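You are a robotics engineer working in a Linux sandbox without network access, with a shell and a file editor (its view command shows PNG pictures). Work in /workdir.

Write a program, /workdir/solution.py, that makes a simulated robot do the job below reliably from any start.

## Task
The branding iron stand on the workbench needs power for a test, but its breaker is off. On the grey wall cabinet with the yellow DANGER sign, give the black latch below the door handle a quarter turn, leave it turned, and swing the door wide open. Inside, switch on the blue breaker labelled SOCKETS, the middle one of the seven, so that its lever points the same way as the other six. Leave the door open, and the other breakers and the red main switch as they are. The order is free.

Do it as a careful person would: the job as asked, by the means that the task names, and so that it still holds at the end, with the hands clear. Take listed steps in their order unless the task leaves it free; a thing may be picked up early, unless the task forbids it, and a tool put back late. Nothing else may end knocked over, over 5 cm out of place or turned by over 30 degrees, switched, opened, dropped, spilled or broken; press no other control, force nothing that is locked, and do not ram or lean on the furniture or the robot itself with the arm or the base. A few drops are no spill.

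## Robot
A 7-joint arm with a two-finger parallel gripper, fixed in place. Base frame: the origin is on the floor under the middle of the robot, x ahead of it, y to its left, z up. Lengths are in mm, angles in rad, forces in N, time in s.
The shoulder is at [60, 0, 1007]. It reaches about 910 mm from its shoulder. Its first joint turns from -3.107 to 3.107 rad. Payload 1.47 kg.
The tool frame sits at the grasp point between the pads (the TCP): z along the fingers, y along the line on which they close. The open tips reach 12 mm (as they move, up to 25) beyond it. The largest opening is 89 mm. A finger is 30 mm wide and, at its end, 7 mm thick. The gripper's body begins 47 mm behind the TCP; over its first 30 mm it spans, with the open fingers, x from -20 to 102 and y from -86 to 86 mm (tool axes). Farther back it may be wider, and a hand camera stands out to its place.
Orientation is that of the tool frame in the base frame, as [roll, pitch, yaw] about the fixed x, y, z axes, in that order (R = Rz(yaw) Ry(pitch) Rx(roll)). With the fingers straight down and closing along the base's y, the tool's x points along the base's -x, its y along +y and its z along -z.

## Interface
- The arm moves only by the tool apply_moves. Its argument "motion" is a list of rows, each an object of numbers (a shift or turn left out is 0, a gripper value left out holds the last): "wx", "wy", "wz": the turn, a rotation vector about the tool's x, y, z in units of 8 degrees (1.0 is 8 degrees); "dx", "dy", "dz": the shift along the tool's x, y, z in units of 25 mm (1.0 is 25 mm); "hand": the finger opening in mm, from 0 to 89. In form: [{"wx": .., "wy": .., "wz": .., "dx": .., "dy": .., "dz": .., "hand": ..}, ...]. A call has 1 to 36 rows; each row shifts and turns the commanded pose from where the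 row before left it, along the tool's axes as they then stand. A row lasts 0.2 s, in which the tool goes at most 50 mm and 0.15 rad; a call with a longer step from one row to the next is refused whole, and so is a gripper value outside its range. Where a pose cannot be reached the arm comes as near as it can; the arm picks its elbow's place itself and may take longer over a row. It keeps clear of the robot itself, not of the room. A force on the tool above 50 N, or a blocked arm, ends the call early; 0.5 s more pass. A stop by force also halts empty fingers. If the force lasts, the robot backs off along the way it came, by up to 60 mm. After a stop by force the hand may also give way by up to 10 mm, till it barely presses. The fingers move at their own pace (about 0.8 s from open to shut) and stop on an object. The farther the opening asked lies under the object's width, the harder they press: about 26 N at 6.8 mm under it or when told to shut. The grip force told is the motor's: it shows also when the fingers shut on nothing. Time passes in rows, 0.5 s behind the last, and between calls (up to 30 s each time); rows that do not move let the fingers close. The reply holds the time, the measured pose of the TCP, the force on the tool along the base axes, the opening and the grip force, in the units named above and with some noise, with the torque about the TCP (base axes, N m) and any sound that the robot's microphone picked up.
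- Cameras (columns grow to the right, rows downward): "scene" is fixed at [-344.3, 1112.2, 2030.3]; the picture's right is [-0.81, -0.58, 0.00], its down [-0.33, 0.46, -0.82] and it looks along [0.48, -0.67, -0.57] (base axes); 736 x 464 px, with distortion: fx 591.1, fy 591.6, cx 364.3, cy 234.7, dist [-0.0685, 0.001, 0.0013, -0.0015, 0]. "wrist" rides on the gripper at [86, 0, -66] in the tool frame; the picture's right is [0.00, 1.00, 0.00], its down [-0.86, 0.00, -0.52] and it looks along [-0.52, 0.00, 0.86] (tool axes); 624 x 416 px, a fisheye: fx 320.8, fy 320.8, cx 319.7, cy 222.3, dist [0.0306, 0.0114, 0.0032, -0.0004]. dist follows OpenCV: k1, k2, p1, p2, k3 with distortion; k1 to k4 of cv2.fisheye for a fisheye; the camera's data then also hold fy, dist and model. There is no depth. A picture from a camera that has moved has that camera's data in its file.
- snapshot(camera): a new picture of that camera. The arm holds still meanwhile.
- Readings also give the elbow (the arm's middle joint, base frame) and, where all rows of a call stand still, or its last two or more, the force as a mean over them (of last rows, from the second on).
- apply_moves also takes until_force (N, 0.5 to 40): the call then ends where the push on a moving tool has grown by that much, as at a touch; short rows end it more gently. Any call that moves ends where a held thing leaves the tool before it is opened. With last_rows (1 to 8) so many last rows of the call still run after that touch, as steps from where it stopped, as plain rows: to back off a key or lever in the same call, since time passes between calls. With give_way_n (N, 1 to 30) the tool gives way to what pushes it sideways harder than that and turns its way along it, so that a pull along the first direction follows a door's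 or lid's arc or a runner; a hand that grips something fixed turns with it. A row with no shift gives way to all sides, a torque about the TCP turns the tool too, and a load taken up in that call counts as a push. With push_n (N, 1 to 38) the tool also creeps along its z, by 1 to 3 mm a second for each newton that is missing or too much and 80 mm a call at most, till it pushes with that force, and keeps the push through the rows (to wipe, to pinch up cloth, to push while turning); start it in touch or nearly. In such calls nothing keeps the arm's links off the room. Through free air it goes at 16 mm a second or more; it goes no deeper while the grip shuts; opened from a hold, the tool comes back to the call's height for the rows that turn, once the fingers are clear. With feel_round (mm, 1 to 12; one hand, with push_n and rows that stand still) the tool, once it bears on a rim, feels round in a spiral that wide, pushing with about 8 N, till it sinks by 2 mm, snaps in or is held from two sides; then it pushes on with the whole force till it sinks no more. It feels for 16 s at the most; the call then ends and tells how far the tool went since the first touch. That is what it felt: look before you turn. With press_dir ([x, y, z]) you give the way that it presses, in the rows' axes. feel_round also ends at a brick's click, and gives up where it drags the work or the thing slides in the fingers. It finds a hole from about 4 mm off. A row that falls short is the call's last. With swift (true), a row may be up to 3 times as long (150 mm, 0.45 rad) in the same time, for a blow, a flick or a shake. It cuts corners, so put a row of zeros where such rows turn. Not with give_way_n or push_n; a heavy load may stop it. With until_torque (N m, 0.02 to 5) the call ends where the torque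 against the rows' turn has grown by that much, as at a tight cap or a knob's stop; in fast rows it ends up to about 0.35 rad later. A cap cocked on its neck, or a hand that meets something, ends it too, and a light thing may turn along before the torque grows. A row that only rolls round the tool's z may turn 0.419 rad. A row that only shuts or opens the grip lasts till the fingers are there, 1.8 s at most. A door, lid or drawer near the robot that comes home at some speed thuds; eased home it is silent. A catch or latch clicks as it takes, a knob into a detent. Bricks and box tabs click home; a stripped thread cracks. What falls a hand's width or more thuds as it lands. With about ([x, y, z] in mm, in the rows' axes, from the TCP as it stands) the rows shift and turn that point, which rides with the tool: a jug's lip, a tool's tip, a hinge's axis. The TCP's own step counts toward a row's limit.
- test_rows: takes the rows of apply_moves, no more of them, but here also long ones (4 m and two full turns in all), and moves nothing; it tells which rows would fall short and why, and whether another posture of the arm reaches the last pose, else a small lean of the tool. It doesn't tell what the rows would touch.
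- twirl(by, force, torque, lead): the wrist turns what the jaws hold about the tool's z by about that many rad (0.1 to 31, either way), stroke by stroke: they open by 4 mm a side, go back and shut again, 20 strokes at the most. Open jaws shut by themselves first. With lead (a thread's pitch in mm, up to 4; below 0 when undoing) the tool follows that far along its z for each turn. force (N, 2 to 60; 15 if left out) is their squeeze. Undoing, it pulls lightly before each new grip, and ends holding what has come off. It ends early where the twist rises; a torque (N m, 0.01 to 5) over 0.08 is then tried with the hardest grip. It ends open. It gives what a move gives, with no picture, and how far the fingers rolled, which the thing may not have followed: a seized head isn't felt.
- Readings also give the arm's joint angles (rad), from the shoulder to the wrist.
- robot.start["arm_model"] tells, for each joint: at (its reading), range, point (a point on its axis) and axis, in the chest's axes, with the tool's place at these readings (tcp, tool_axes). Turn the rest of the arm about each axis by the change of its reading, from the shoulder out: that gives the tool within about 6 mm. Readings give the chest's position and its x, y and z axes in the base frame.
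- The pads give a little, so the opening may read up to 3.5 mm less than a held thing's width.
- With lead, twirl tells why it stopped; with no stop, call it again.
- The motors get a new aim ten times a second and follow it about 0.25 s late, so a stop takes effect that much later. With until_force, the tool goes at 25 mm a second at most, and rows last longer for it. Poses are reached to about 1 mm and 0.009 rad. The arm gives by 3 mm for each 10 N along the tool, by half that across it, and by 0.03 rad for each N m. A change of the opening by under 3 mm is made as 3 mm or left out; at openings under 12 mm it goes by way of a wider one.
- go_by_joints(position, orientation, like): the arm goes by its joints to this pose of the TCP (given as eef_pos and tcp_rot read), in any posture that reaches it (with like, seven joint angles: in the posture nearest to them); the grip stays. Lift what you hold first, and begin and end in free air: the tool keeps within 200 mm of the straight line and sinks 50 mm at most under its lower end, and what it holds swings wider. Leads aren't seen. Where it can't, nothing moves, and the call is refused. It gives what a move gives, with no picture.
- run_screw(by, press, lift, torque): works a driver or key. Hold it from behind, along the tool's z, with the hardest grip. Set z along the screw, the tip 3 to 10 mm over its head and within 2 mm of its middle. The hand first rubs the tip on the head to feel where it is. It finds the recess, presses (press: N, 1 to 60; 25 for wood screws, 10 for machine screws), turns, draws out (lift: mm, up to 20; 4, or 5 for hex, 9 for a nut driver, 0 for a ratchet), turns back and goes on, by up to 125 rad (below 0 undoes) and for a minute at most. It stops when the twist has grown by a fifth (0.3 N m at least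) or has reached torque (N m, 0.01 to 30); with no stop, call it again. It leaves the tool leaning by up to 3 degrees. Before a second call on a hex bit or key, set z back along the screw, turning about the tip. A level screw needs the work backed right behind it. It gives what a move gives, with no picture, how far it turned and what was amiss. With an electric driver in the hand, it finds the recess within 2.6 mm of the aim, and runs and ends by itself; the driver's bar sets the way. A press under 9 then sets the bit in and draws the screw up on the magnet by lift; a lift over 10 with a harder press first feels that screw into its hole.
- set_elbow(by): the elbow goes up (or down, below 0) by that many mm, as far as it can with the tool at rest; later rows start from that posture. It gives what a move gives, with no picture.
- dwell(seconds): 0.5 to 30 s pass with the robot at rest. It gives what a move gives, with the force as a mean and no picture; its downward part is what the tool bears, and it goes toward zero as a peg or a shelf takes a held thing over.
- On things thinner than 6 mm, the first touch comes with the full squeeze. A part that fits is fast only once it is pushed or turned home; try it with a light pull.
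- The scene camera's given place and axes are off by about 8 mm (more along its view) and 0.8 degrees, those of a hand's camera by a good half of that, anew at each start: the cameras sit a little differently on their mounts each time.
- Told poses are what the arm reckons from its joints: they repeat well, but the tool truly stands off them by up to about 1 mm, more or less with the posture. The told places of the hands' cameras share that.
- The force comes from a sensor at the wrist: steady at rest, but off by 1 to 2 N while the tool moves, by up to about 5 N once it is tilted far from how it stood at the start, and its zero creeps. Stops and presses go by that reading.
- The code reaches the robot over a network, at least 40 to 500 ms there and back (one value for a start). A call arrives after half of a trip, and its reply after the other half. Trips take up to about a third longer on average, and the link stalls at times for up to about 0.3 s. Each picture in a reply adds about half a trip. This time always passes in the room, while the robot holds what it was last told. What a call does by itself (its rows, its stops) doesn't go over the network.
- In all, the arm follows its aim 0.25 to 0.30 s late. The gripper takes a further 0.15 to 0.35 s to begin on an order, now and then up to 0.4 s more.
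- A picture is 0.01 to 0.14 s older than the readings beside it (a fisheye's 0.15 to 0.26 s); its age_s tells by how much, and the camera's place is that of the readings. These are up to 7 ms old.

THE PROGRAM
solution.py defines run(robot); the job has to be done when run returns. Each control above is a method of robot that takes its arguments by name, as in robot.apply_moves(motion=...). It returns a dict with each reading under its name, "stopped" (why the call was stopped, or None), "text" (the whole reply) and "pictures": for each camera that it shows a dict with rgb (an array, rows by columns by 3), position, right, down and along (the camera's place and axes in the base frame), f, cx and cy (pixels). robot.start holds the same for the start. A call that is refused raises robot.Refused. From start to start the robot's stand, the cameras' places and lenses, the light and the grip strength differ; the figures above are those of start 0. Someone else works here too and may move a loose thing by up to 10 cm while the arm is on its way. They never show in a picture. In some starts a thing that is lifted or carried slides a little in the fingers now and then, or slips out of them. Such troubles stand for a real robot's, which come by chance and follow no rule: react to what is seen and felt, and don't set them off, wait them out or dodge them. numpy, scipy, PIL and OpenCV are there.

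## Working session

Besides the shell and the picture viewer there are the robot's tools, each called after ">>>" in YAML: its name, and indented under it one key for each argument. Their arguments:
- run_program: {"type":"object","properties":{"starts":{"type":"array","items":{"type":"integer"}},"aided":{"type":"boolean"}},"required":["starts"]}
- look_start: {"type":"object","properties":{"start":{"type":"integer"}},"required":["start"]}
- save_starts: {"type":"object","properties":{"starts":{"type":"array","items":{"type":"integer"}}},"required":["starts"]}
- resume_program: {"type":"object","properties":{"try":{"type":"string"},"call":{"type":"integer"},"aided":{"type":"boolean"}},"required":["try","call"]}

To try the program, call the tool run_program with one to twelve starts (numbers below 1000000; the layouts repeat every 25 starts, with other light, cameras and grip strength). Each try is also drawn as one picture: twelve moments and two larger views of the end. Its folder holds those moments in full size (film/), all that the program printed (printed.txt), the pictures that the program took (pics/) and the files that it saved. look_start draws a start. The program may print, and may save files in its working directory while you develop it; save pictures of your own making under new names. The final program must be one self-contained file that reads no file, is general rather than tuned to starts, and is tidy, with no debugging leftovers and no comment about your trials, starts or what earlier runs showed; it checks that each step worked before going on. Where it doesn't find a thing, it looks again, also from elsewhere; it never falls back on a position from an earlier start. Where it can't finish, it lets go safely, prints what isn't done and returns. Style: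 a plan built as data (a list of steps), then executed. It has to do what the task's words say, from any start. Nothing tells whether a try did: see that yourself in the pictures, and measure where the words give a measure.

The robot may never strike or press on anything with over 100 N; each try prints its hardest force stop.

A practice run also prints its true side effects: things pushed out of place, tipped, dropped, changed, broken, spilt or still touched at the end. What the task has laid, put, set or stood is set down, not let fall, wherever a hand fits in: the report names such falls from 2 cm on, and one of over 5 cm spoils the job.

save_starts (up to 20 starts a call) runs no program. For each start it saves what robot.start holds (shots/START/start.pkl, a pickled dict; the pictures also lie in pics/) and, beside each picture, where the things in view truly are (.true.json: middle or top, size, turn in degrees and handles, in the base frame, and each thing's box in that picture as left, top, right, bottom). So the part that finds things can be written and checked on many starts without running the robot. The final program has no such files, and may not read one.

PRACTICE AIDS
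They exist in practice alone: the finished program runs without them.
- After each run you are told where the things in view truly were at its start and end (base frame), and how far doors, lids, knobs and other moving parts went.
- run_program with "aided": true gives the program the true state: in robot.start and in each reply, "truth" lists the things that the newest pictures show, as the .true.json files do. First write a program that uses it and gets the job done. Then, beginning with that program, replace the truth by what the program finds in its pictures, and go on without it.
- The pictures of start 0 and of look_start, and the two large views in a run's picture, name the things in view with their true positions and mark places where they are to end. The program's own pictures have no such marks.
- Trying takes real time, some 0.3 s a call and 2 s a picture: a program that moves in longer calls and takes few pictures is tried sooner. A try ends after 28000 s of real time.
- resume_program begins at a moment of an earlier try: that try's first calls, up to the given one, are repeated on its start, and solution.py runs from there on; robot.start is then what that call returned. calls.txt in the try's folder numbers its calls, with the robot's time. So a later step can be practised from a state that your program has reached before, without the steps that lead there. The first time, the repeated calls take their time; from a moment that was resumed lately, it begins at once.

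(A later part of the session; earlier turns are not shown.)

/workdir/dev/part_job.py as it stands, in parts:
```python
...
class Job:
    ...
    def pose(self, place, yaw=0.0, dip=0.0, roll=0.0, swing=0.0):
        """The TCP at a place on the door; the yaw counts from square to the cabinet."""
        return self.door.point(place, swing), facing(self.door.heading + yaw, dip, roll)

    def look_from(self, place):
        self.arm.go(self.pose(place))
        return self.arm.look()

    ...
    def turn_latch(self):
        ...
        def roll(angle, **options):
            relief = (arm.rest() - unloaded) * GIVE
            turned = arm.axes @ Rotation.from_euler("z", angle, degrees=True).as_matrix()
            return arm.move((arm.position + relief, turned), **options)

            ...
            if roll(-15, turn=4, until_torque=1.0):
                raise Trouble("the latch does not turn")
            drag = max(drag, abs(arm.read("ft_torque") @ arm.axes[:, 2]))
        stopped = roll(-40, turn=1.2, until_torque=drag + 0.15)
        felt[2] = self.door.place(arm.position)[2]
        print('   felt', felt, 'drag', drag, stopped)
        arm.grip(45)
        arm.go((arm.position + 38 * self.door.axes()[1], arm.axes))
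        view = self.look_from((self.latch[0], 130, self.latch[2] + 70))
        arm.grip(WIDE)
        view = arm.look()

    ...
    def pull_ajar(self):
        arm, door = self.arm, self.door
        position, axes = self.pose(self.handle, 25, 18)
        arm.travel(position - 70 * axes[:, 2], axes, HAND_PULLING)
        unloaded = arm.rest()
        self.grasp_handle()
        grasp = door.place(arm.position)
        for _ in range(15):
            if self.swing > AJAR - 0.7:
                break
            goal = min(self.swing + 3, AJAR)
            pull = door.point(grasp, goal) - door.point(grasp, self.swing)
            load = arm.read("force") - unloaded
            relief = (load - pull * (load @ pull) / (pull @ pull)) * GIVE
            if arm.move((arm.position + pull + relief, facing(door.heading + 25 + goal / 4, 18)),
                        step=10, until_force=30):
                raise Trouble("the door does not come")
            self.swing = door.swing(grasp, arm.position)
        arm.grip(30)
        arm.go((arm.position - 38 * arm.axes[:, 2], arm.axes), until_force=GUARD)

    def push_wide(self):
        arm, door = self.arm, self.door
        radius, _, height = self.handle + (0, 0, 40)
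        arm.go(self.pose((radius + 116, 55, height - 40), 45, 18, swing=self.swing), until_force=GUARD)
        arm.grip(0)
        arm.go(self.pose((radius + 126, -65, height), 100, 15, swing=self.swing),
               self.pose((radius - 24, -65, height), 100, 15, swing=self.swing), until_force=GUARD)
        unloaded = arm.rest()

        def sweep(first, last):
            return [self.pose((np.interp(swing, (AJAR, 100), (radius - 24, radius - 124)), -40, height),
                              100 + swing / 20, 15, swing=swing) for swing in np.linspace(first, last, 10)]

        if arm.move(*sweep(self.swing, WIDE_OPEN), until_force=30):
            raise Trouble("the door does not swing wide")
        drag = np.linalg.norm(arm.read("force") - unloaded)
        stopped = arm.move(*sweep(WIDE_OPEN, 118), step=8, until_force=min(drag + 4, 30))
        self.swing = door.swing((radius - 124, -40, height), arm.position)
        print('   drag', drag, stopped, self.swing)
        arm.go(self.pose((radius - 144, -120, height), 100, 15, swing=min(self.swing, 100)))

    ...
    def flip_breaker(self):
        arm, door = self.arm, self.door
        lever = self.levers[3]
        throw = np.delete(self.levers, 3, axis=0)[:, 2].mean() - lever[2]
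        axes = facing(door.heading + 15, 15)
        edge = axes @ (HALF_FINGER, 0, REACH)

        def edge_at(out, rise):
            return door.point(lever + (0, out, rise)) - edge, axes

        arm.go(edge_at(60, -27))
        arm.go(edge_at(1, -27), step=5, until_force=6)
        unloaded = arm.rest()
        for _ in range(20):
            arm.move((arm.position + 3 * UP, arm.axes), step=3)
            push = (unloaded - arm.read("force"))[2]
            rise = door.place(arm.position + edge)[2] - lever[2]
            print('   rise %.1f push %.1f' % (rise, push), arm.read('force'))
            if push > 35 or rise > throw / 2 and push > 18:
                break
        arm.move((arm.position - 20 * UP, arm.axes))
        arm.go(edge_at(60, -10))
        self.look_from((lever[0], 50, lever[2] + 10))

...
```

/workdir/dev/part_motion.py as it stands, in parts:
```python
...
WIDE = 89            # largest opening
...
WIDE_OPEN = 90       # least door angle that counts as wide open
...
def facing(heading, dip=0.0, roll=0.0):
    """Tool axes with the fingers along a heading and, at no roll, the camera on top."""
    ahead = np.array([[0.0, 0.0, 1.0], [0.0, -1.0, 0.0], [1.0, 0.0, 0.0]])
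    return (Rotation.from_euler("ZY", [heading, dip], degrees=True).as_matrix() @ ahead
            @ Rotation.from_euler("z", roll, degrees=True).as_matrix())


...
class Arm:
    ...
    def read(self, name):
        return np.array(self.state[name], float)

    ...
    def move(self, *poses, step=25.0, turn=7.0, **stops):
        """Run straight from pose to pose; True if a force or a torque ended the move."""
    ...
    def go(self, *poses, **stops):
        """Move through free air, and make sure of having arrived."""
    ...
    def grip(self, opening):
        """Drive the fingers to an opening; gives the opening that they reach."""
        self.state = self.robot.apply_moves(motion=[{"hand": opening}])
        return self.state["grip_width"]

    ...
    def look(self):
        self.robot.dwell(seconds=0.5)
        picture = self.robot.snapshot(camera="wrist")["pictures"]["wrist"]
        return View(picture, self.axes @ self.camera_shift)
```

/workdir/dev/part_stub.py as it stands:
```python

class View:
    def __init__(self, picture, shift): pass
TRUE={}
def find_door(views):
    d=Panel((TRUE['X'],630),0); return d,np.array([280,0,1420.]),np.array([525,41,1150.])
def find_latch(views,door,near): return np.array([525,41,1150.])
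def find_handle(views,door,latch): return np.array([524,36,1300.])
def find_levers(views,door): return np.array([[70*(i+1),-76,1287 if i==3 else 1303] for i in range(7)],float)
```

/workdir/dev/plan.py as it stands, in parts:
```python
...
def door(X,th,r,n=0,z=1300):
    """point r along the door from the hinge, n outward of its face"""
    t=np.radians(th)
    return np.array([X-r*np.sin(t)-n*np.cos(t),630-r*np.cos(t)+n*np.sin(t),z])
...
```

```bash
cd /workdir; cut -c1-260 runs/014_start0/printed.txt | sed -n '18,105p'
```

```text
== give the latch a quarter turn
  . 46.2 n 4 [527.1, 104.2, 1149.5] z [ 1. -0. -0.] roll 0.0 F [-0.7, -0.6, 0.9] T [0.0, 0.14, 0.08] w 88.8 0.0 q [ 0.84 -0.22 -0.27  2.7   0.67 -1.06 -0.44]  []
  . 48.2 n 1 [527.0, 104.2, 1149.6] z [ 1.  0. -0.] roll 0.0 F [-0.7, -0.7, 1.0] T [0.0, 0.14, 0.1] w 0.0 19.5 q [ 0.84 -0.23 -0.27  2.7   0.67 -1.06 -0.44]  []
  . 51.4 n 20 [547.6, 104.2, 1150.2] z [ 1. -0. -0.] roll 0.1 F [-1.4, -0.9, 1.1] T [-0.01, 0.16, 0.09] w 0.0 19.8 q [ 0.82 -0.17 -0.3   2.64  0.62 -1.03 -0.41] stopped in row 13: the force on the tool changed b []
   front 49.39999999999998 [ 525.   41. 1150.]
  . 52.2 n 1 [526.0, 105.5, 1149.1] z [ 1.  0. -0.] roll 0.1 F [-0.4, -1.0, 1.0] T [0.0, 0.14, 0.15] w 0.0 19.7 q [ 0.83 -0.22 -0.26  2.7   0.68 -1.06 -0.44]  []
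  . 53.6 n 1 [526.1, 105.4, 1149.2] z [ 1.  0. -0.] roll 0.1 F [-0.3, -0.9, 0.9] T [0.0, 0.13, 0.14] w 44.4 0.0 q [ 0.83 -0.22 -0.26  2.7   0.68 -1.06 -0.44]  []
  . 57.1 n 9 [568.1, 103.9, 1151.1] z [ 1.   -0.    0.01] roll -0.1 F [-0.5, -0.7, 1.1] T [0.0, 0.16, 0.1] w 44.4 0.0 q [ 0.78 -0.1  -0.31  2.59  0.56 -1.02 -0.36]  []
  . 58.5 n 1 [567.9, 104.9, 1150.1] z [ 1. -0.  0.] roll -0.0 F [-0.2, 2.2, 1.0] T [0.07, 0.19, 0.01] w 16.1 26.1 q [ 0.78 -0.1  -0.31  2.59  0.56 -1.02 -0.36]  []
  . 61.1 n 1 [567.6, 105.0, 1150.1] z [ 1. -0. -0.] roll 0.0 F [-1.1, -3.2, 1.0] T [-0.04, 0.22, 0.18] w 16.1 26.5 q [ 0.79 -0.1  -0.31  2.59  0.57 -1.02 -0.36]  []
  . 63.7 n 1 [567.7, 105.0, 1150.2] z [ 1. -0.  0.] roll 0.0 F [-0.8, -1.6, -1.3] T [-0.01, 0.33, 0.06] w 16.1 25.6 q [ 0.79 -0.11 -0.31  2.59  0.57 -1.01 -0.36]  []
  . 66.2 n 4 [567.3, 105.3, 1150.8] z [ 1.    0.01 -0.  ] roll 14.5 F [-0.4, 0.8, 1.1] T [0.27, 0.45, 0.15] w 16.1 26.2 q [ 0.76 -0.11 -0.29  2.59  0.57 -1.01 -0.62]  []
  . 68.7 n 4 [567.9, 105.5, 1150.8] z [ 1.  0. -0.] roll 29.5 F [-0.5, 1.0, 1.0] T [0.27, 0.2, 0.14] w 16.1 25.6 q [ 0.74 -0.11 -0.26  2.59  0.57 -1.01 -0.87]  []
  . 71.9 n 4 [567.6, 105.7, 1150.6] z [ 1.  0. -0.] roll 44.6 F [-0.4, -0.6, 1.0] T [0.22, 0.43, 0.16] w 16.1 25.8 q [ 0.71 -0.11 -0.24  2.59  0.57 -1.01 -1.13]  []
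  . 74.4 n 4 [567.4, 105.9, 1150.4] z [1. 0. 0.] roll 59.5 F [-0.5, -1.2, 1.0] T [0.26, 0.26, 0.22] w 16.1 26.4 q [ 0.69 -0.1  -0.22  2.59  0.57 -1.01 -1.39]  []
  . 76.9 n 4 [567.6, 105.9, 1150.3] z [ 1.  0. -0.] roll 74.5 F [-0.7, -0.9, 1.0] T [0.2, 0.2, 0.01] w 16.1 25.7 q [ 0.67 -0.1  -0.2   2.59  0.56 -1.01 -1.65]  []
  . 82.1 n 34 [567.3, 105.9, 1149.9] z [ 1.  0. -0.] roll 94.0 F [-0.4, -1.3, 1.1] T [0.15, 0.23, 0.1] w 16.1 25.5 q [ 0.64 -0.1  -0.16  2.59  0.57 -1.   -1.99] stopped in row 19: the torque grew by the amount a []
   felt [ 525.    54.3 1149.9] drag 0.272004046548546 True
  . 84.1 n 1 [567.1, 106.0, 1148.9] z [ 1.  0. -0.] roll 93.9 F [-0.5, -0.7, 1.0] T [0.0, 0.15, 0.11] w 44.9 0.0 q [ 0.64 -0.1  -0.17  2.59  0.56 -1.01 -1.98]  []
  . 85.4 n 2 [529.3, 106.2, 1149.2] z [ 1.  0. -0.] roll 93.9 F [-0.6, -0.7, 1.0] T [0.0, 0.15, 0.1] w 44.9 0.0 q [ 0.66 -0.21 -0.11  2.7   0.65 -1.04 -2.04]  []
  . 88.8 n 14 [491.8, 105.1, 1220.1] z [ 1. -0.  0.] roll -0.0 F [-0.3, -0.8, 0.8] T [-0.01, 0.13, 0.12] w 44.9 0.0 q [ 0.94 -0.47 -0.18  2.61  1.01 -0.97 -0.85]  []
  . snap [('rd door latch', 90.0), ('on board door', 0.1)]
  . 91.5 n 1 [491.6, 105.0, 1219.9] z [ 1. -0.  0.] roll 0.1 F [-0.7, -0.8, 0.9] T [0.0, 0.15, 0.13] w 88.8 0.1 q [ 0.94 -0.47 -0.18  2.61  1.01 -0.97 -0.85]  []
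  . snap [('rd door latch', 90.0), ('on board door', 0.1)]
== pull the door ajar
  . 98.4 n 1 [525.3, 77.9, 1321.9] z [ 0.86  0.4  -0.31] roll 0.0 F [-0.6, -0.3, 0.7] T [-0.04, 0.06, 0.01] w 35.5 0.0 q [ 0.44 -0.65 -0.23  2.24  0.4   0.34 -0.57]  []
  . 101.6 n 13 [581.8, 104.2, 1302.3] z [ 0.86  0.4  -0.31] roll 0.1 F [-0.7, -0.3, 0.9] T [-0.05, 0.08, -0.01] w 35.5 0.0 q [ 0.56 -0.46 -0.3   2.15  0.47  0.22 -0.63]  []
  . 103.0 n 1 [581.8, 104.3, 1301.2] z [ 0.86  0.4  -0.31] roll -0.2 F [-0.9, -0.4, 1.0] T [0.01, 0.42, 0.05] w 11.5 26.0 q [ 0.56 -0.46 -0.3   2.15  0.47  0.22 -0.63]  []
  . 104.7 n 3 [554.1, 106.7, 1301.3] z [ 0.86  0.41 -0.3 ] roll -0.2 F [-0.1, -0.7, 0.7] T [0.31, 0.07, -0.07] w 11.5 26.0 q [ 0.51 -0.55 -0.24  2.24  0.45  0.21 -0.6 ]  []
  . 106.4 n 3 [527.0, 111.0, 1301.2] z [ 0.85  0.43 -0.31] roll -0.2 F [-0.3, 0.1, 0.6] T [0.4, -0.01, -0.11] w 11.5 25.7 q [ 0.49 -0.63 -0.21  2.29  0.44  0.26 -0.59]  []
  . 108.1 n 3 [500.1, 116.4, 1301.1] z [ 0.85  0.43 -0.31] roll -0.2 F [0.0, 0.4, 0.8] T [0.36, 0.08, -0.12] w 11.5 26.1 q [ 0.44 -0.71 -0.15  2.35  0.41  0.28 -0.53]  []
  . 109.8 n 3 [473.2, 123.4, 1301.0] z [ 0.84  0.45 -0.31] roll -0.2 F [-0.8, -1.1, 0.6] T [0.57, 0.22, 0.06] w 11.5 26.0 q [ 0.41 -0.8  -0.11  2.4   0.4   0.32 -0.5 ]  []
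  . 111.5 n 3 [446.9, 131.8, 1301.1] z [ 0.84  0.45 -0.31] roll -0.1 F [0.3, -0.2, 0.6] T [0.65, 0.09, -0.11] w 11.5 26.2 q [ 0.38 -0.88 -0.05  2.45  0.39  0.34 -0.46]  []
  . 113.3 n 3 [422.0, 141.4, 1301.1] z [ 0.83  0.47 -0.31] roll -0.1 F [-0.1, -0.4, 0.8] T [0.58, 0.16, -0.09] w 11.5 25.5 q [ 0.37 -0.95 -0.02  2.48  0.39  0.4  -0.43]  []
  . 115.1 n 3 [396.5, 152.5, 1301.1] z [ 0.82  0.48 -0.31] roll -0.1 F [-0.2, -0.5, 0.4] T [0.67, 0.05, -0.08] w 11.5 26.0 q [ 0.35 -1.03  0.03  2.51  0.39  0.43 -0.38]  []
  . 116.1 n 2 [387.0, 157.1, 1301.1] z [ 0.82  0.48 -0.31] roll -0.1 F [0.1, -0.8, 0.6] T [0.66, 0.11, -0.1] w 11.5 26.0 q [ 0.35 -1.05  0.05  2.52  0.39  0.44 -0.36]  []
  . 117.3 n 1 [386.8, 157.2, 1301.0] z [ 0.82  0.48 -0.32] roll 1.3 F [-0.6, -0.5, 0.7] T [-0.03, 0.06, 0.03] w 30.5 0.1 q [ 0.35 -1.05  0.05  2.51  0.38  0.46 -0.38]  []
  . 119.4 n 2 [356.3, 138.8, 1312.8] z [ 0.82  0.48 -0.32] roll 1.3 F [-0.4, -0.6, 0.5] T [-0.01, 0.04, 0.05] w 30.5 0.1 q [ 0.32 -1.16  0.03  2.51  0.36  0.58 -0.36]  []
== swing the door wide open
  . 123.5 n 4 [330.9, 57.9, 1299.6] z [ 0.67  0.67 -0.31] roll -0.0 F [-0.3, -0.5, 0.5] T [-0.03, 0.03, 0.04] w 30.5 0.0 q [ 0.5  -1.32 -0.34  2.49  0.31  0.84 -0.65]  []
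  . 124.9 n 1 [330.1, 57.5, 1299.6] z [ 0.67  0.67 -0.31] roll -0.0 F [-0.4, -0.3, 0.7] T [-0.06, 0.05, -0.01] w 0.0 18.8 q [ 0.5  -1.32 -0.34  2.49  0.31  0.84 -0.65]  []
  . 136.6 n 15 [494.9, 141.9, 1340.3] z [-0.16  0.95 -0.26] roll 0.2 F [-0.4, -0.4, 0.3] T [-0.03, -0.02, -0.06] w 0.0 18.8 q [ 1.88 -0.91 -1.18  1.46  0.31  1.4  -1.13]  []
  . 161.0 n 29 [207.8, 588.9, 1341.3] z [-0.24  0.93 -0.26] roll 0.0 F [-0.4, -0.1, 0.3] T [-0.05, -0.04, -0.05] w 0.0 19.3 q [ 1.98 -0.16 -0.72  1.7   1.    0.61 -1.18]  []
  . 167.7 n 28 [233.8, 727.6, 1340.1] z [-0.26  0.93 -0.25] roll -0.2 F [-0.6, -2.2, -0.3] T [-0.02, -0.02, -0.04] w 0.0 19.1 q [ 1.66  0.53 -0.79  1.    1.48  0.93 -1.13] stopped in row 22: the force on the tool changed b []
   drag 0.19999999999999998 True 109.8232124175131
  . 169.7 n 6 [227.2, 577.7, 1339.8] z [-0.17  0.95 -0.26] roll 0.1 F [-0.3, -0.4, 0.3] T [-0.03, -0.02, -0.06] w 0.0 19.4 q [ 2.04 -0.22 -0.75  1.75  0.89  0.5  -1.1 ]  []
== find the seven breakers
  . 174.9 n 4 [501.8, 400.0, 1340.3] z [ 1. -0. -0.] roll -0.0 F [-0.2, -0.7, 0.9] T [-0.01, 0.13, 0.1] w 0.0 18.9 q [ 1.27  0.47 -0.16  1.03  1.68 -1.14 -1.65]  []
  . snap [('rd door latch', 90.0), ('on board door', 110.0), ('ckets breaker', -30.0)]
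  . 177.6 n 5 [501.3, 300.2, 1339.0] z [ 1. -0. -0.] roll 0.0 F [-0.4, -0.5, 0.7] T [-0.01, 0.12, 0.08] w 0.0 19.3 q [ 1.27  0.08 -0.19  1.62  1.52 -1.09 -1.43]  []
  . snap [('rd door latch', 90.0), ('on board door', 110.0), ('ckets breaker', -30.0)]
  . 180.4 n 4 [572.4, 349.7, 1301.0] z [ 1. -0.  0.] roll -0.0 F [-0.6, -1.0, 1.4] T [-0.01, 0.18, 0.14] w 0.0 18.9 q [ 1.17  0.36 -0.21  1.37  1.54 -0.97 -1.38]  []
  . snap [('rd door latch', 90.0), ('on board door', 110.0), ('ckets breaker', -30.0)]
== switch on the SOCKETS breaker
  . 183.1 n 4 [610.5, 342.8, 1252.4] z [ 0.93  0.25 -0.25] roll 0.2 F [-0.5, -0.6, 0.6] T [-0.02, 0.07, 0.07] w 0.0 19.1 q [ 0.95  0.24 -0.12  1.4   1.96 -0.6  -1.85]  []
  . 186.2 n 12 [669.5, 342.1, 1251.7] z [ 0.93  0.25 -0.26] roll -0.2 F [-0.3, -0.5, 0.6] T [-0.02, 0.08, 0.05] w 0.0 19.1 q [ 0.72  0.44  0.04  1.04  2.18 -0.6  -2.15]  []
  . 188.1 n 1 [669.5, 342.4, 1254.8] z [ 0.93  0.25 -0.26] roll -0.2 F [-0.4, -0.6, 0.7] T [-0.01, 0.09, 0.07] w 0.0 19.0 q [ 0.71  0.45  0.05  1.02  2.19 -0.61 -2.17]  []
   rise -24.2 push -0.1 [-0.4 -0.6  0.7]
  . 188.9 n 1 [669.6, 342.5, 1257.4] z [ 0.93  0.25 -0.26] roll -0.2 F [-0.6, -0.5, 0.8] T [-0.02, 0.09, 0.05] w 0.0 19.0 q [ 0.7   0.46  0.07  1.    2.2  -0.62 -2.19]  []
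   rise -21.6 push -0.2 [-0.6 -0.5  0.8]
  . 189.7 n 1 [669.5, 342.4, 1260.0] z [ 0.93  0.25 -0.26] roll -0.2 F [-0.6, -0.6, 0.6] T [0.0, 0.05, 0.06] w 0.0 19.3 q [ 0.69  0.47  0.08  0.97  2.21 -0.63 -2.21]  []
   rise -19.0 push 0.0 [-0.6 -0.6  0.6]
  . 190.5 n 1 [669.8, 342.2, 1263.7] z [ 0.93  0.25 -0.26] roll -0.2 F [-0.4, -0.5, 0.6] T [0.0, 0.07, 0.07] w 0.0 18.7 q [ 0.68  0.48  0.1   0.95  2.22 -0.64 -2.23]  []
   rise -15.3 push 0.0 [-0.4 -0.5  0.6]
  . 191.3 n 1 [669.6, 342.3, 1265.7] z [ 0.93  0.25 -0.26] roll -0.2 F [-1.3, -1.1, -0.7] T [0.0, 0.1, 0.05] w 0.0 18.9 q [ 0.67  0.48  0.12  0.92  2.23 -0.66 -2.25]  []
   rise -13.3 push 1.3 [-1.3 -1.1 -0.7]
  . 192.1 n 1 [669.5, 342.2, 1266.0] z [ 0.93  0.25 -0.27] roll -0.2 F [-3.5, -2.7, -5.7] T [0.01, 0.14, 0.03] w 0.0 19.0 q [ 0.66  0.5   0.14  0.88  2.24 -0.68 -2.28]  []
   rise -13.0 push 6.3 [-3.5 -2.7 -5.7]
  . 192.9 n 1 [669.1, 342.3, 1266.4] z [ 0.93  0.25 -0.27] roll -0.1 F [-3.9, -2.9, -7.6] T [0.01, 0.18, 0.03] w 0.0 19.9 q [ 0.65  0.51  0.15  0.86  2.25 -0.7  -2.3 ]  []
   rise -12.6 push 8.2 [-3.9 -2.9 -7.6]
  . 193.7 n 1 [668.6, 342.4, 1267.2] z [ 0.93  0.25 -0.28] roll -0.1 F [-6.4, -4.2, -5.3] T [0.01, 0.26, 0.01] w 0.0 19.4 q [ 0.65  0.52  0.16  0.83  2.26 -0.71 -2.32]  []
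   rise -11.8 push 5.9 [-6.4 -4.2 -5.3]
  . 194.5 n 1 [668.5, 342.5, 1267.5] z [ 0.93  0.25 -0.28] roll -0.1 F [-11.1, -6.4, -9.0] T [0.01, 0.27, -0.03] w 0.0 20.2 q [ 0.64  0.54  0.18  0.8   2.26 -0.73 -2.34]  []
   rise -11.5 push 9.6 [-11.1  -6.4  -9. ]
  . 195.4 n 1 [669.7, 342.0, 1282.0] z [ 0.93  0.25 -0.26] roll -0.3 F [-0.7, -0.4, 0.6] T [-0.02, 0.06, 0.05] w 0.0 19.5 q [ 0.63  0.56  0.2   0.73  2.26 -0.74 -2.38]  []
   rise 3.0 push 0.0 [-0.7 -0.4  0.6]
  . 196.2 n 1 [669.5, 342.1, 1283.8] z [ 0.93  0.25 -0.26] roll -0.2 F [-1.2, -0.6, -1.6] T [-0.01, 0.07, 0.02] w 0.0 19.3 q [ 0.63  0.58  0.22  0.69  2.27 -0.77 -2.4 ]  []
   rise 4.8 push 2.2 [-1.2 -0.6 -1.6]
  . 197.1 n 1 [669.8, 342.1, 1287.1] z [ 0.93  0.25 -0.26] roll -0.2 F [-0.2, -0.5, -1.0] T [0.0, 0.13, 0.08] w 0.0 19.6 q [ 0.62  0.61  0.25  0.62  2.27 -0.8  -2.44]  []
   rise 8.1 push 1.6 [-0.2 -0.5 -1. ]
  . 198.1 n 1 [669.4, 342.2, 1290.6] z [ 0.93  0.25 -0.26] roll -0.2 F [-0.7, -0.3, -0.3] T [-0.02, 0.08, 0.02] w 0.0 19.5 q [ 0.63  0.68  0.26  0.47  2.29 -0.85 -2.52]  ['heard: click']
   rise 11.6 push 0.9 [-0.7 -0.3 -0.3]
  . 199.3 n 1 [668.3, 342.4, 1292.0] z [ 0.93  0.25 -0.26] roll -0.1 F [-0.9, -0.7, -1.7] T [-0.03, 0.17, 0.06] w 0.0 19.2 q [ 0.6   0.68  0.39  0.48  2.18 -0.87 -2.49]  []
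   rise 13.0 push 2.3 [-0.9 -0.7 -1.7]
  . 200.3 n 1 [667.1, 342.1, 1292.8] z [ 0.93  0.26 -0.27] roll -0.1 F [-4.3, -1.7, -3.4] T [-0.01, 0.16, 0.06] w 0.0 19.1 q [ 0.54  0.68  0.61  0.52  1.99 -0.9  -2.44]  []
   rise 13.8 push 4.0 [-4.3 -1.7 -3.4]
  . 201.1 n 1 [667.1, 342.2, 1292.8] z [ 0.93  0.25 -0.27] roll -0.1 F [-2.8, -1.1, -3.4] T [-0.02, 0.18, 0.04] w 0.0 19.4 q [ 0.55  0.7   0.61  0.49  1.98 -0.92 -2.46]  ['out of reach, approached as far as the arm can: row 1 (row 1: the arm is stretched; shor
   rise 13.8 push 4.0 [-2.8 -1.1 -3.4]
```

View /workdir/runs/014_start2/film.png

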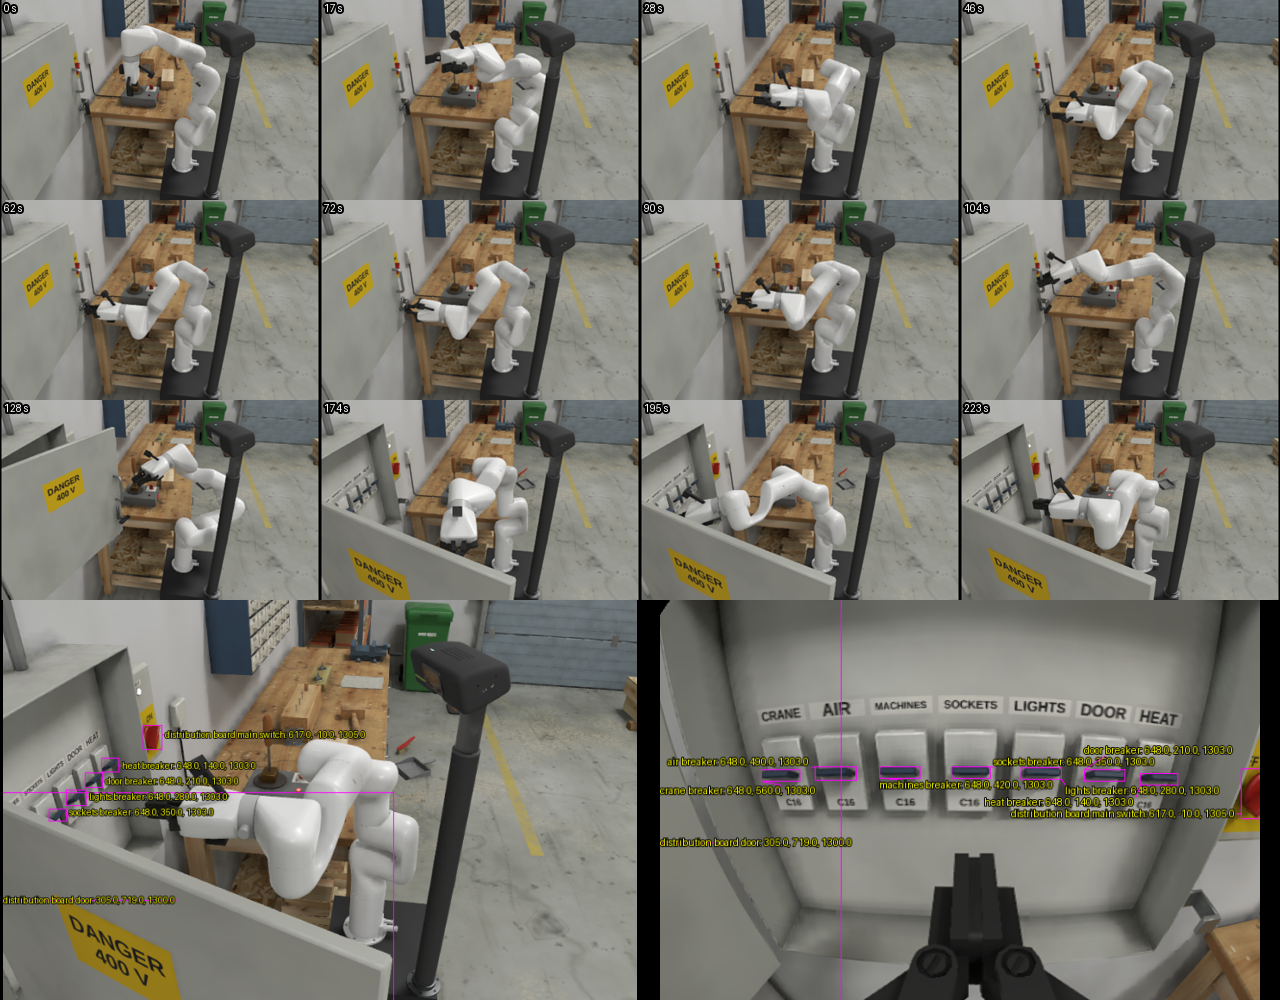

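```bash
cd /workdir/dev; python3 - <<'EOF'
s=open('part_job.py').read()
s=s.replace("""        roll(0)
        roll(0)
        felt""","""        felt""")
s=s.replace("step=10, until_force=30):","step=4, until_force=25):")
s=s.replace("""        if arm.move(*sweep(self.swing, WIDE_OPEN), until_force=30):""","""        if arm.move(*sweep(self.swing, WIDE_OPEN), until_force=20):""")
s=s.replace("step=8, until_force=min(drag + 4, 30))","step=1.5, until_force=drag + 4)")
s=s.replace("axes = facing(door.heading + 15, 15)","axes = facing(door.heading + 15, -5)")
s=s.replace("edge_at(1, -27)","edge_at(3, -27)").replace("push > 18","push > 14")
s=s.replace("""        view = self.look_from((self.latch[0], 130, self.latch[2] + 70))
        arm.grip(WIDE)
        view = arm.look()""","""        arm.go(self.pose((self.latch[0], 130, self.latch[2] + 70)))
        arm.grip(WIDE)
        view = arm.look()""")
open('part_job.py','w').write(s)
EOF
cat part_motion.py part_stub.py part_job.py part_debug.py > ../solution.py
```

```text
(no output)
```

>>> run_program:
  starts: [0,2,4,5,6,7,8,9,10,11,12,18]
  aided: true

```text
start 0: the program ran to its end; ended at 220 s after 134 calls; force stops 0; side effects: none; picture: runs/015_start0/film.png
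truly, at the start (base frame, mm): distribution board door latch middle [596.0, 98.0, 1150.0], turned to -0.0 degrees (shut 0.0, open 90.0); distribution board door middle [630.0, 349.0, 1300.0], turned to 0.0 degrees (shut 0.0, open 110.0); distribution board main switch middle [667.0, -10.0, 1305.0], turned to 90.0 degrees (shut 0.0, open 90.0)
truly, at the end (base frame, mm): distribution board door middle [355.0, 719.0, 1300.0], turned to 110.0 degrees (shut 0.0, open 110.0); sockets breaker middle [698.0, 350.0, 1303.0], turned to 30.0 degrees (shut -30.0, open 30.0); lights breaker middle [698.0, 280.0, 1303.0], turned to 30.0 degrees (shut -30.0, open 30.0); machines breaker middle [698.0, 420.0, 1303.0], turned to 30.0 degrees (shut -30.0, open 30.0); door breaker middle [698.0, 210.0, 1303.0], turned to 30.0 degrees (shut -30.0, open 30.0); air breaker middle [698.0, 490.0, 1303.0], turned to 30.0 degrees (shut -30.0, open 30.0); heat breaker middle [698.0, 140.0, 1303.0], turned to 30.0 degrees (shut -30.0, open 30.0); crane breaker middle [698.0, 560.0, 1303.0], turned to 30.0 degrees (shut -30.0, open 30.0); distribution board main switch middle [667.0, -10.0, 1305.0], turned to 90.0 degrees (shut 0.0, open 90.0)
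truly, parts that move: distribution board door latch turns from 0 (shut) to 90 (open) degrees: -0 at the start, -0 to 90 on the way, 90 at the end; distribution board door turns from 0 (shut) to 110 (open) degrees: 0 at the start, 0 to 110 on the way, 110 at the end; distribution board main switch turns from 0 (shut) to 90 (open) degrees: 90 at the start, 90 to 90 on the way, 90 at the end; sockets breaker turns from -30 (shut) to 30 (open) degrees: -30 at the start, -30 to 30 on the way, 30 at the end; machines breaker turns from -30 (shut) to 30 (open) degrees: 30 at the start, 30 to 30 on the way, 30 at the end; air breaker turns from -30 (shut) to 30 (open) degrees: 30 at the start, 30 to 30 on the way, 30 at the end; lights breaker turns from -30 (shut) to 30 (open) degrees: 30 at the start, 30 to 30 on the way, 30 at the end; crane breaker turns from -30 (shut) to 30 (open) degrees: 30 at the start, 30 to 30 on the way, 30 at the end
6 0.09] roll 0.0 F [-1.7, 1.1, -3.1] T [-0.11, 0.16, 0.08] w 0.0 18.8 q [ 1.01  0.36 -0.37  1.69  0.74 -0.63 -0.54]  []
   rise 2.0 push 3.9 [-1.7  1.1 -3.1]
  . 206.1 n 1 [671.6, 343.9, 1274.2] z [0.96 0.26 0.08] roll -0.0 F [-2.8, -0.5, 0.9] T [-0.08, 0.24, 0.04] w 0.0 19.9 q [ 1.02  0.35 -0.37  1.68  0.76 -0.62 -0.55]  []
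   rise 4.3 push -0.1 [-2.8 -0.5  0.9]
  . 207.0 n 1 [671.7, 343.1, 1280.9] z [0.96 0.26 0.09] roll -0.1 F [-0.6, -0.3, 1.1] T [-0.05, 0.16, 0.02] w 0.0 19.1 q [ 1.02  0.35 -0.38  1.67  0.76 -0.61 -0.56]  ['heard: click']
   rise 11.0 push -0.3 [-0.6 -0.3  1.1]
  . 207.8 n 1 [672.3, 343.3, 1282.4] z [0.96 0.26 0.09] roll -0.0 F [-0.7, -0.7, 0.5] T [-0.05, 0.13, 0.06] w 0.0 19.3 q [ 1.02  0.35 -0.38  1.66  0.77 -0.61 -0.57]  []
   rise 12.5 push 0.3 [-0.7 -0.7  0.5]
  . 208.6 n 1 [672.6, 343.4, 1282.9] z [0.96 0.26 0.08] roll -0.0 F [-1.1, -1.3, -3.6] T [-0.04, 0.21, 0.02] w 0.0 19.1 q [ 1.03  0.35 -0.38  1.66  0.78 -0.6  -0.59]  []
   rise 13.0 push 4.4 [-1.1 -1.3 -3.6]
  . 209.5 n 1 [672.5, 343.4, 1283.2] z [0.96 0.26 0.08] roll -0.0 F [-2.5, -2.4, -8.0] T [-0.04, 0.28, 0.02] w 0.0 18.9 q [ 1.03  0.35 -0.39  1.65  0.8  -0.59 -0.6 ]  []
   rise 13.3 push 8.8 [-2.5 -2.4 -8. ]
  . 210.3 n 1 [672.5, 343.4, 1283.4] z [0.96 0.26 0.07] roll 0.0 F [-3.7, -3.6, -11.6] T [-0.03, 0.34, 0.0] w 0.0 19.1 q [ 1.04  0.35 -0.39  1.65  0.82 -0.58 -0.62]  []
   rise 13.5 push 12.4 [ -3.7  -3.6 -11.6]
  . 211.1 n 1 [672.2, 343.1, 1283.7] z [0.96 0.26 0.07] roll 0.0 F [-4.8, -4.2, -14.8] T [-0.04, 0.4, -0.02] w 0.0 18.8 q [ 1.04  0.35 -0.39  1.64  0.83 -0.57 -0.63]  []
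   rise 13.8 push 15.6 [ -4.8  -4.2 -14.8]
  . 212.6 n 1 [672.6, 343.8, 1272.8] z [0.96 0.26 0.09] roll -0.1 F [-0.6, -0.7, 1.1] T [-0.06, 0.16, 0.07] w 0.0 19.1 q [ 1.01  0.36 -0.36  1.68  0.74 -0.63 -0.54]  []
  . 214.6 n 3 [615.0, 344.1, 1260.6] z [0.96 0.26 0.09] roll -0.0 F [-0.6, -0.5, 1.1] T [-0.06, 0.17, 0.05] w 0.0 18.5 q [ 1.09  0.23 -0.33  1.88  0.8  -0.76 -0.61]  []
  . 215.8 n 3 [571.8, 349.8, 1297.7] z [1. 0. 0.] roll 0.0 F [-0.6, -0.7, 1.2] T [-0.01, 0.18, 0.09] w 0.0 19.0 q [ 1.24  0.36 -0.31  1.4   1.55 -0.95 -1.35]  []
  . snap [('rd door latch', 90.0), ('on board door', 110.0), ('ckets breaker', 30.0)]
== draw the hand clear
  . 218.4 n 4 [483.1, 349.7, 1339.6] z [ 1. -0.  0.] roll 0.0 F [-0.6, -0.7, 1.1] T [-0.01, 0.17, 0.09] w 0.0 19.4 q [ 1.36  0.22 -0.22  1.44  1.58 -1.14 -1.48]  []
  . snap [('rd door latch', 90.0), ('on board door', 110.0), ('ckets breaker', 30.0)]

start 2: the program ran to its end; ended at 190 s after 92 calls; force stops 0; side effects: none; picture: runs/015_start2/film.png
truly, at the start (base frame, mm): distribution board door latch middle [546.0, 98.0, 1150.0], turned to -0.0 degrees (shut 0.0, open 90.0); distribution board door middle [580.0, 349.0, 1300.0], turned to 0.0 degrees (shut 0.0, open 110.0); distribution board main switch middle [617.0, -10.0, 1305.0], turned to 90.0 degrees (shut 0.0, open 90.0)
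truly, at the end (base frame, mm): distribution board door middle [305.0, 719.0, 1300.0], turned to 110.0 degrees (shut 0.0, open 110.0); sockets breaker middle [648.0, 350.0, 1287.0], turned to -30.0 degrees (shut -30.0, open 30.0); machines breaker middle [648.0, 420.0, 1303.0], turned to 30.0 degrees (shut -30.0, open 30.0); air breaker middle [648.0, 490.0, 1303.0], turned to 30.0 degrees (shut -30.0, open 30.0); lights breaker middle [648.0, 280.0, 1303.0], turned to 30.0 degrees (shut -30.0, open 30.0); crane breaker middle [648.0, 560.0, 1303.0], turned to 30.0 degrees (shut -30.0, open 30.0); door breaker middle [648.0, 210.0, 1303.0], turned to 30.0 degrees (shut -30.0, open 30.0); heat breaker middle [648.0, 140.0, 1303.0], turned to 30.0 degrees (shut -30.0, open 30.0)
truly, parts that move: distribution board door latch turns from 0 (shut) to 90 (open) degrees: -0 at the start, -0 to 90 on the way, 90 at the end; distribution board door turns from 0 (shut) to 110 (open) degrees: 0 at the start, 0 to 110 on the way, 110 at the end; distribution board main switch turns from 0 (shut) to 90 (open) degrees: 90 at the start, 90 to 90 on the way, 90 at the end; sockets breaker turns from -30 (shut) to 30 (open) degrees: -30 at the start, -30 to -30 on the way, -30 at the end; machines breaker turns from -30 (shut) to 30 (open) degrees: 30 at the start, 30 to 30 on the way, 30 at the end; air breaker turns from -30 (shut) to 30 (open) degrees: 30 at the start, 30 to 30 on the way, 30 at the end; lights breaker turns from -30 (shut) to 30 (open) degrees: 30 at the start, 30 to 30 on the way, 30 at the end; crane breaker turns from -30 (shut) to 30 (open) degrees: 30 at the start, 30 to 30 on the way, 30 at the end
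33 -1.06  0.    2.52  0.36  0.45 -0.38]  []
  . 112.5 n 7 [370.0, 141.2, 1301.6] z [ 0.83  0.47 -0.31] roll -0.1 F [-0.1, 2.0, 1.8] T [0.58, 0.05, -0.29] w 11.5 28.1 q [ 0.33 -1.14  0.04  2.55  0.37  0.5  -0.35]  []
  . 114.7 n 7 [345.3, 152.2, 1301.8] z [ 0.82  0.48 -0.31] roll 0.1 F [-0.6, 0.5, 0.5] T [0.78, 0.12, -0.28] w 12.0 27.8 q [ 0.33 -1.21  0.07  2.56  0.37  0.55 -0.31]  []
  . 116.0 n 3 [336.1, 156.8, 1301.6] z [ 0.82  0.48 -0.31] roll -0.0 F [0.2, 2.5, 0.6] T [0.73, 0.09, -0.32] w 11.5 27.8 q [ 0.32 -1.23  0.1   2.56  0.37  0.58 -0.28]  []
  . 117.3 n 1 [336.2, 156.9, 1301.8] z [ 0.82  0.47 -0.32] roll 0.9 F [-0.8, 0.8, 0.4] T [-0.06, 0.02, -0.17] w 30.5 0.2 q [ 0.31 -1.23  0.1   2.56  0.36  0.59 -0.29]  []
  . 119.5 n 2 [304.8, 138.1, 1313.8] z [ 0.82  0.47 -0.32] roll 0.9 F [-0.6, 1.0, 0.5] T [-0.08, 0.05, -0.18] w 30.5 0.0 q [ 0.3  -1.33  0.07  2.53  0.33  0.71 -0.27]  []
== swing the door wide open
  . 123.7 n 4 [281.7, 57.8, 1299.4] z [ 0.67  0.68 -0.31] roll 0.3 F [-0.7, 0.8, 0.5] T [-0.09, 0.03, -0.16] w 30.5 0.1 q [ 0.48 -1.47 -0.29  2.52  0.27  0.95 -0.56]  []
  . 125.2 n 1 [281.7, 57.7, 1299.4] z [ 0.67  0.68 -0.31] roll 0.3 F [-0.8, 0.8, 0.4] T [-0.08, 0.01, -0.17] w 0.0 20.9 q [ 0.48 -1.47 -0.29  2.51  0.27  0.95 -0.56]  []
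  . 137.0 n 15 [445.4, 141.0, 1340.2] z [-0.16  0.95 -0.26] roll -0.2 F [-0.2, 0.5, 0.7] T [-0.13, -0.01, -0.02] w 0.0 20.8 q [ 1.71 -0.98 -1.02  1.66  0.3   1.34 -1.08]  []
  . 161.7 n 29 [158.5, 589.9, 1341.0] z [-0.24  0.94 -0.26] roll 0.3 F [0.2, 0.6, 1.2] T [-0.17, -0.02, 0.04] w 0.0 20.4 q [ 1.93 -0.2  -0.54  1.78  0.93  0.48 -1.1 ]  []
  . 169.6 n 36 [167.1, 640.3, 1339.0] z [-0.24  0.94 -0.26] roll -0.2 F [-0.3, 0.6, 0.8] T [-0.14, -0.02, -0.02] w 0.0 20.6 q [ 1.9   0.01 -0.6   1.57  1.1   0.57 -1.16]  []
  . 177.5 n 36 [175.5, 692.8, 1338.0] z [-0.25  0.93 -0.26] roll -0.2 F [-0.5, 0.5, 1.0] T [-0.18, -0.03, -0.02] w 0.0 20.6 q [ 1.79  0.24 -0.6   1.33  1.23  0.69 -1.16]  []
  . 183.6 n 36 [182.9, 727.6, 1337.1] z [-0.25  0.93 -0.26] roll -0.2 F [-0.1, 0.2, 0.8] T [-0.15, -0.02, 0.0] w 0.0 20.9 q [ 1.74  0.41 -0.65  1.13  1.31  0.76 -1.12] stopped in row 27: the force on the tool changed b []
   drag 0.7810249675906654 True 109.7918695546579
  . 185.7 n 6 [177.9, 577.8, 1339.9] z [-0.17  0.95 -0.26] roll -0.0 F [0.1, 0.6, 1.1] T [-0.18, 0.0, 0.0] w 0.0 20.8 q [ 1.89 -0.25 -0.5   1.83  0.85  0.4  -1.02]  []
== find the seven breakers
Could not find the seven breakers: the arm did not get into its posture

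start 4: the program ran to its end; ended at 212 s after 128 calls; force stops 0; side effects: none; picture: runs/015_start4/film.png
truly, at the start (base frame, mm): distribution board door latch middle [496.0, 98.0, 1150.0], turned to -0.0 degrees (shut 0.0, open 90.0); distribution board door middle [530.0, 349.0, 1300.0], turned to 0.0 degrees (shut 0.0, open 110.0); distribution board main switch middle [567.0, -10.0, 1305.0], turned to 90.0 degrees (shut 0.0, open 90.0)
truly, at the end (base frame, mm): distribution board door middle [255.0, 719.0, 1300.0], turned to 110.0 degrees (shut 0.0, open 110.0); sockets breaker middle [598.0, 350.0, 1303.0], turned to 30.0 degrees (shut -30.0, open 30.0); machines breaker middle [598.0, 420.0, 1303.0], turned to 30.0 degrees (shut -30.0, open 30.0); lights breaker middle [598.0, 280.0, 1303.0], turned to 30.0 degrees (shut -30.0, open 30.0); air breaker middle [598.0, 490.0, 1303.0], turned to 30.0 degrees (shut -30.0, open 30.0); door breaker middle [598.0, 210.0, 1303.0], turned to 30.0 degrees (shut -30.0, open 30.0); crane breaker middle [598.0, 560.0, 1303.0], turned to 30.0 degrees (shut -30.0, open 30.0); heat breaker middle [598.0, 140.0, 1303.0], turned to 30.0 degrees (shut -30.0, open 30.0); distribution board main switch middle [567.0, -10.0, 1305.0], turned to 90.0 degrees (shut 0.0, open 90.0)
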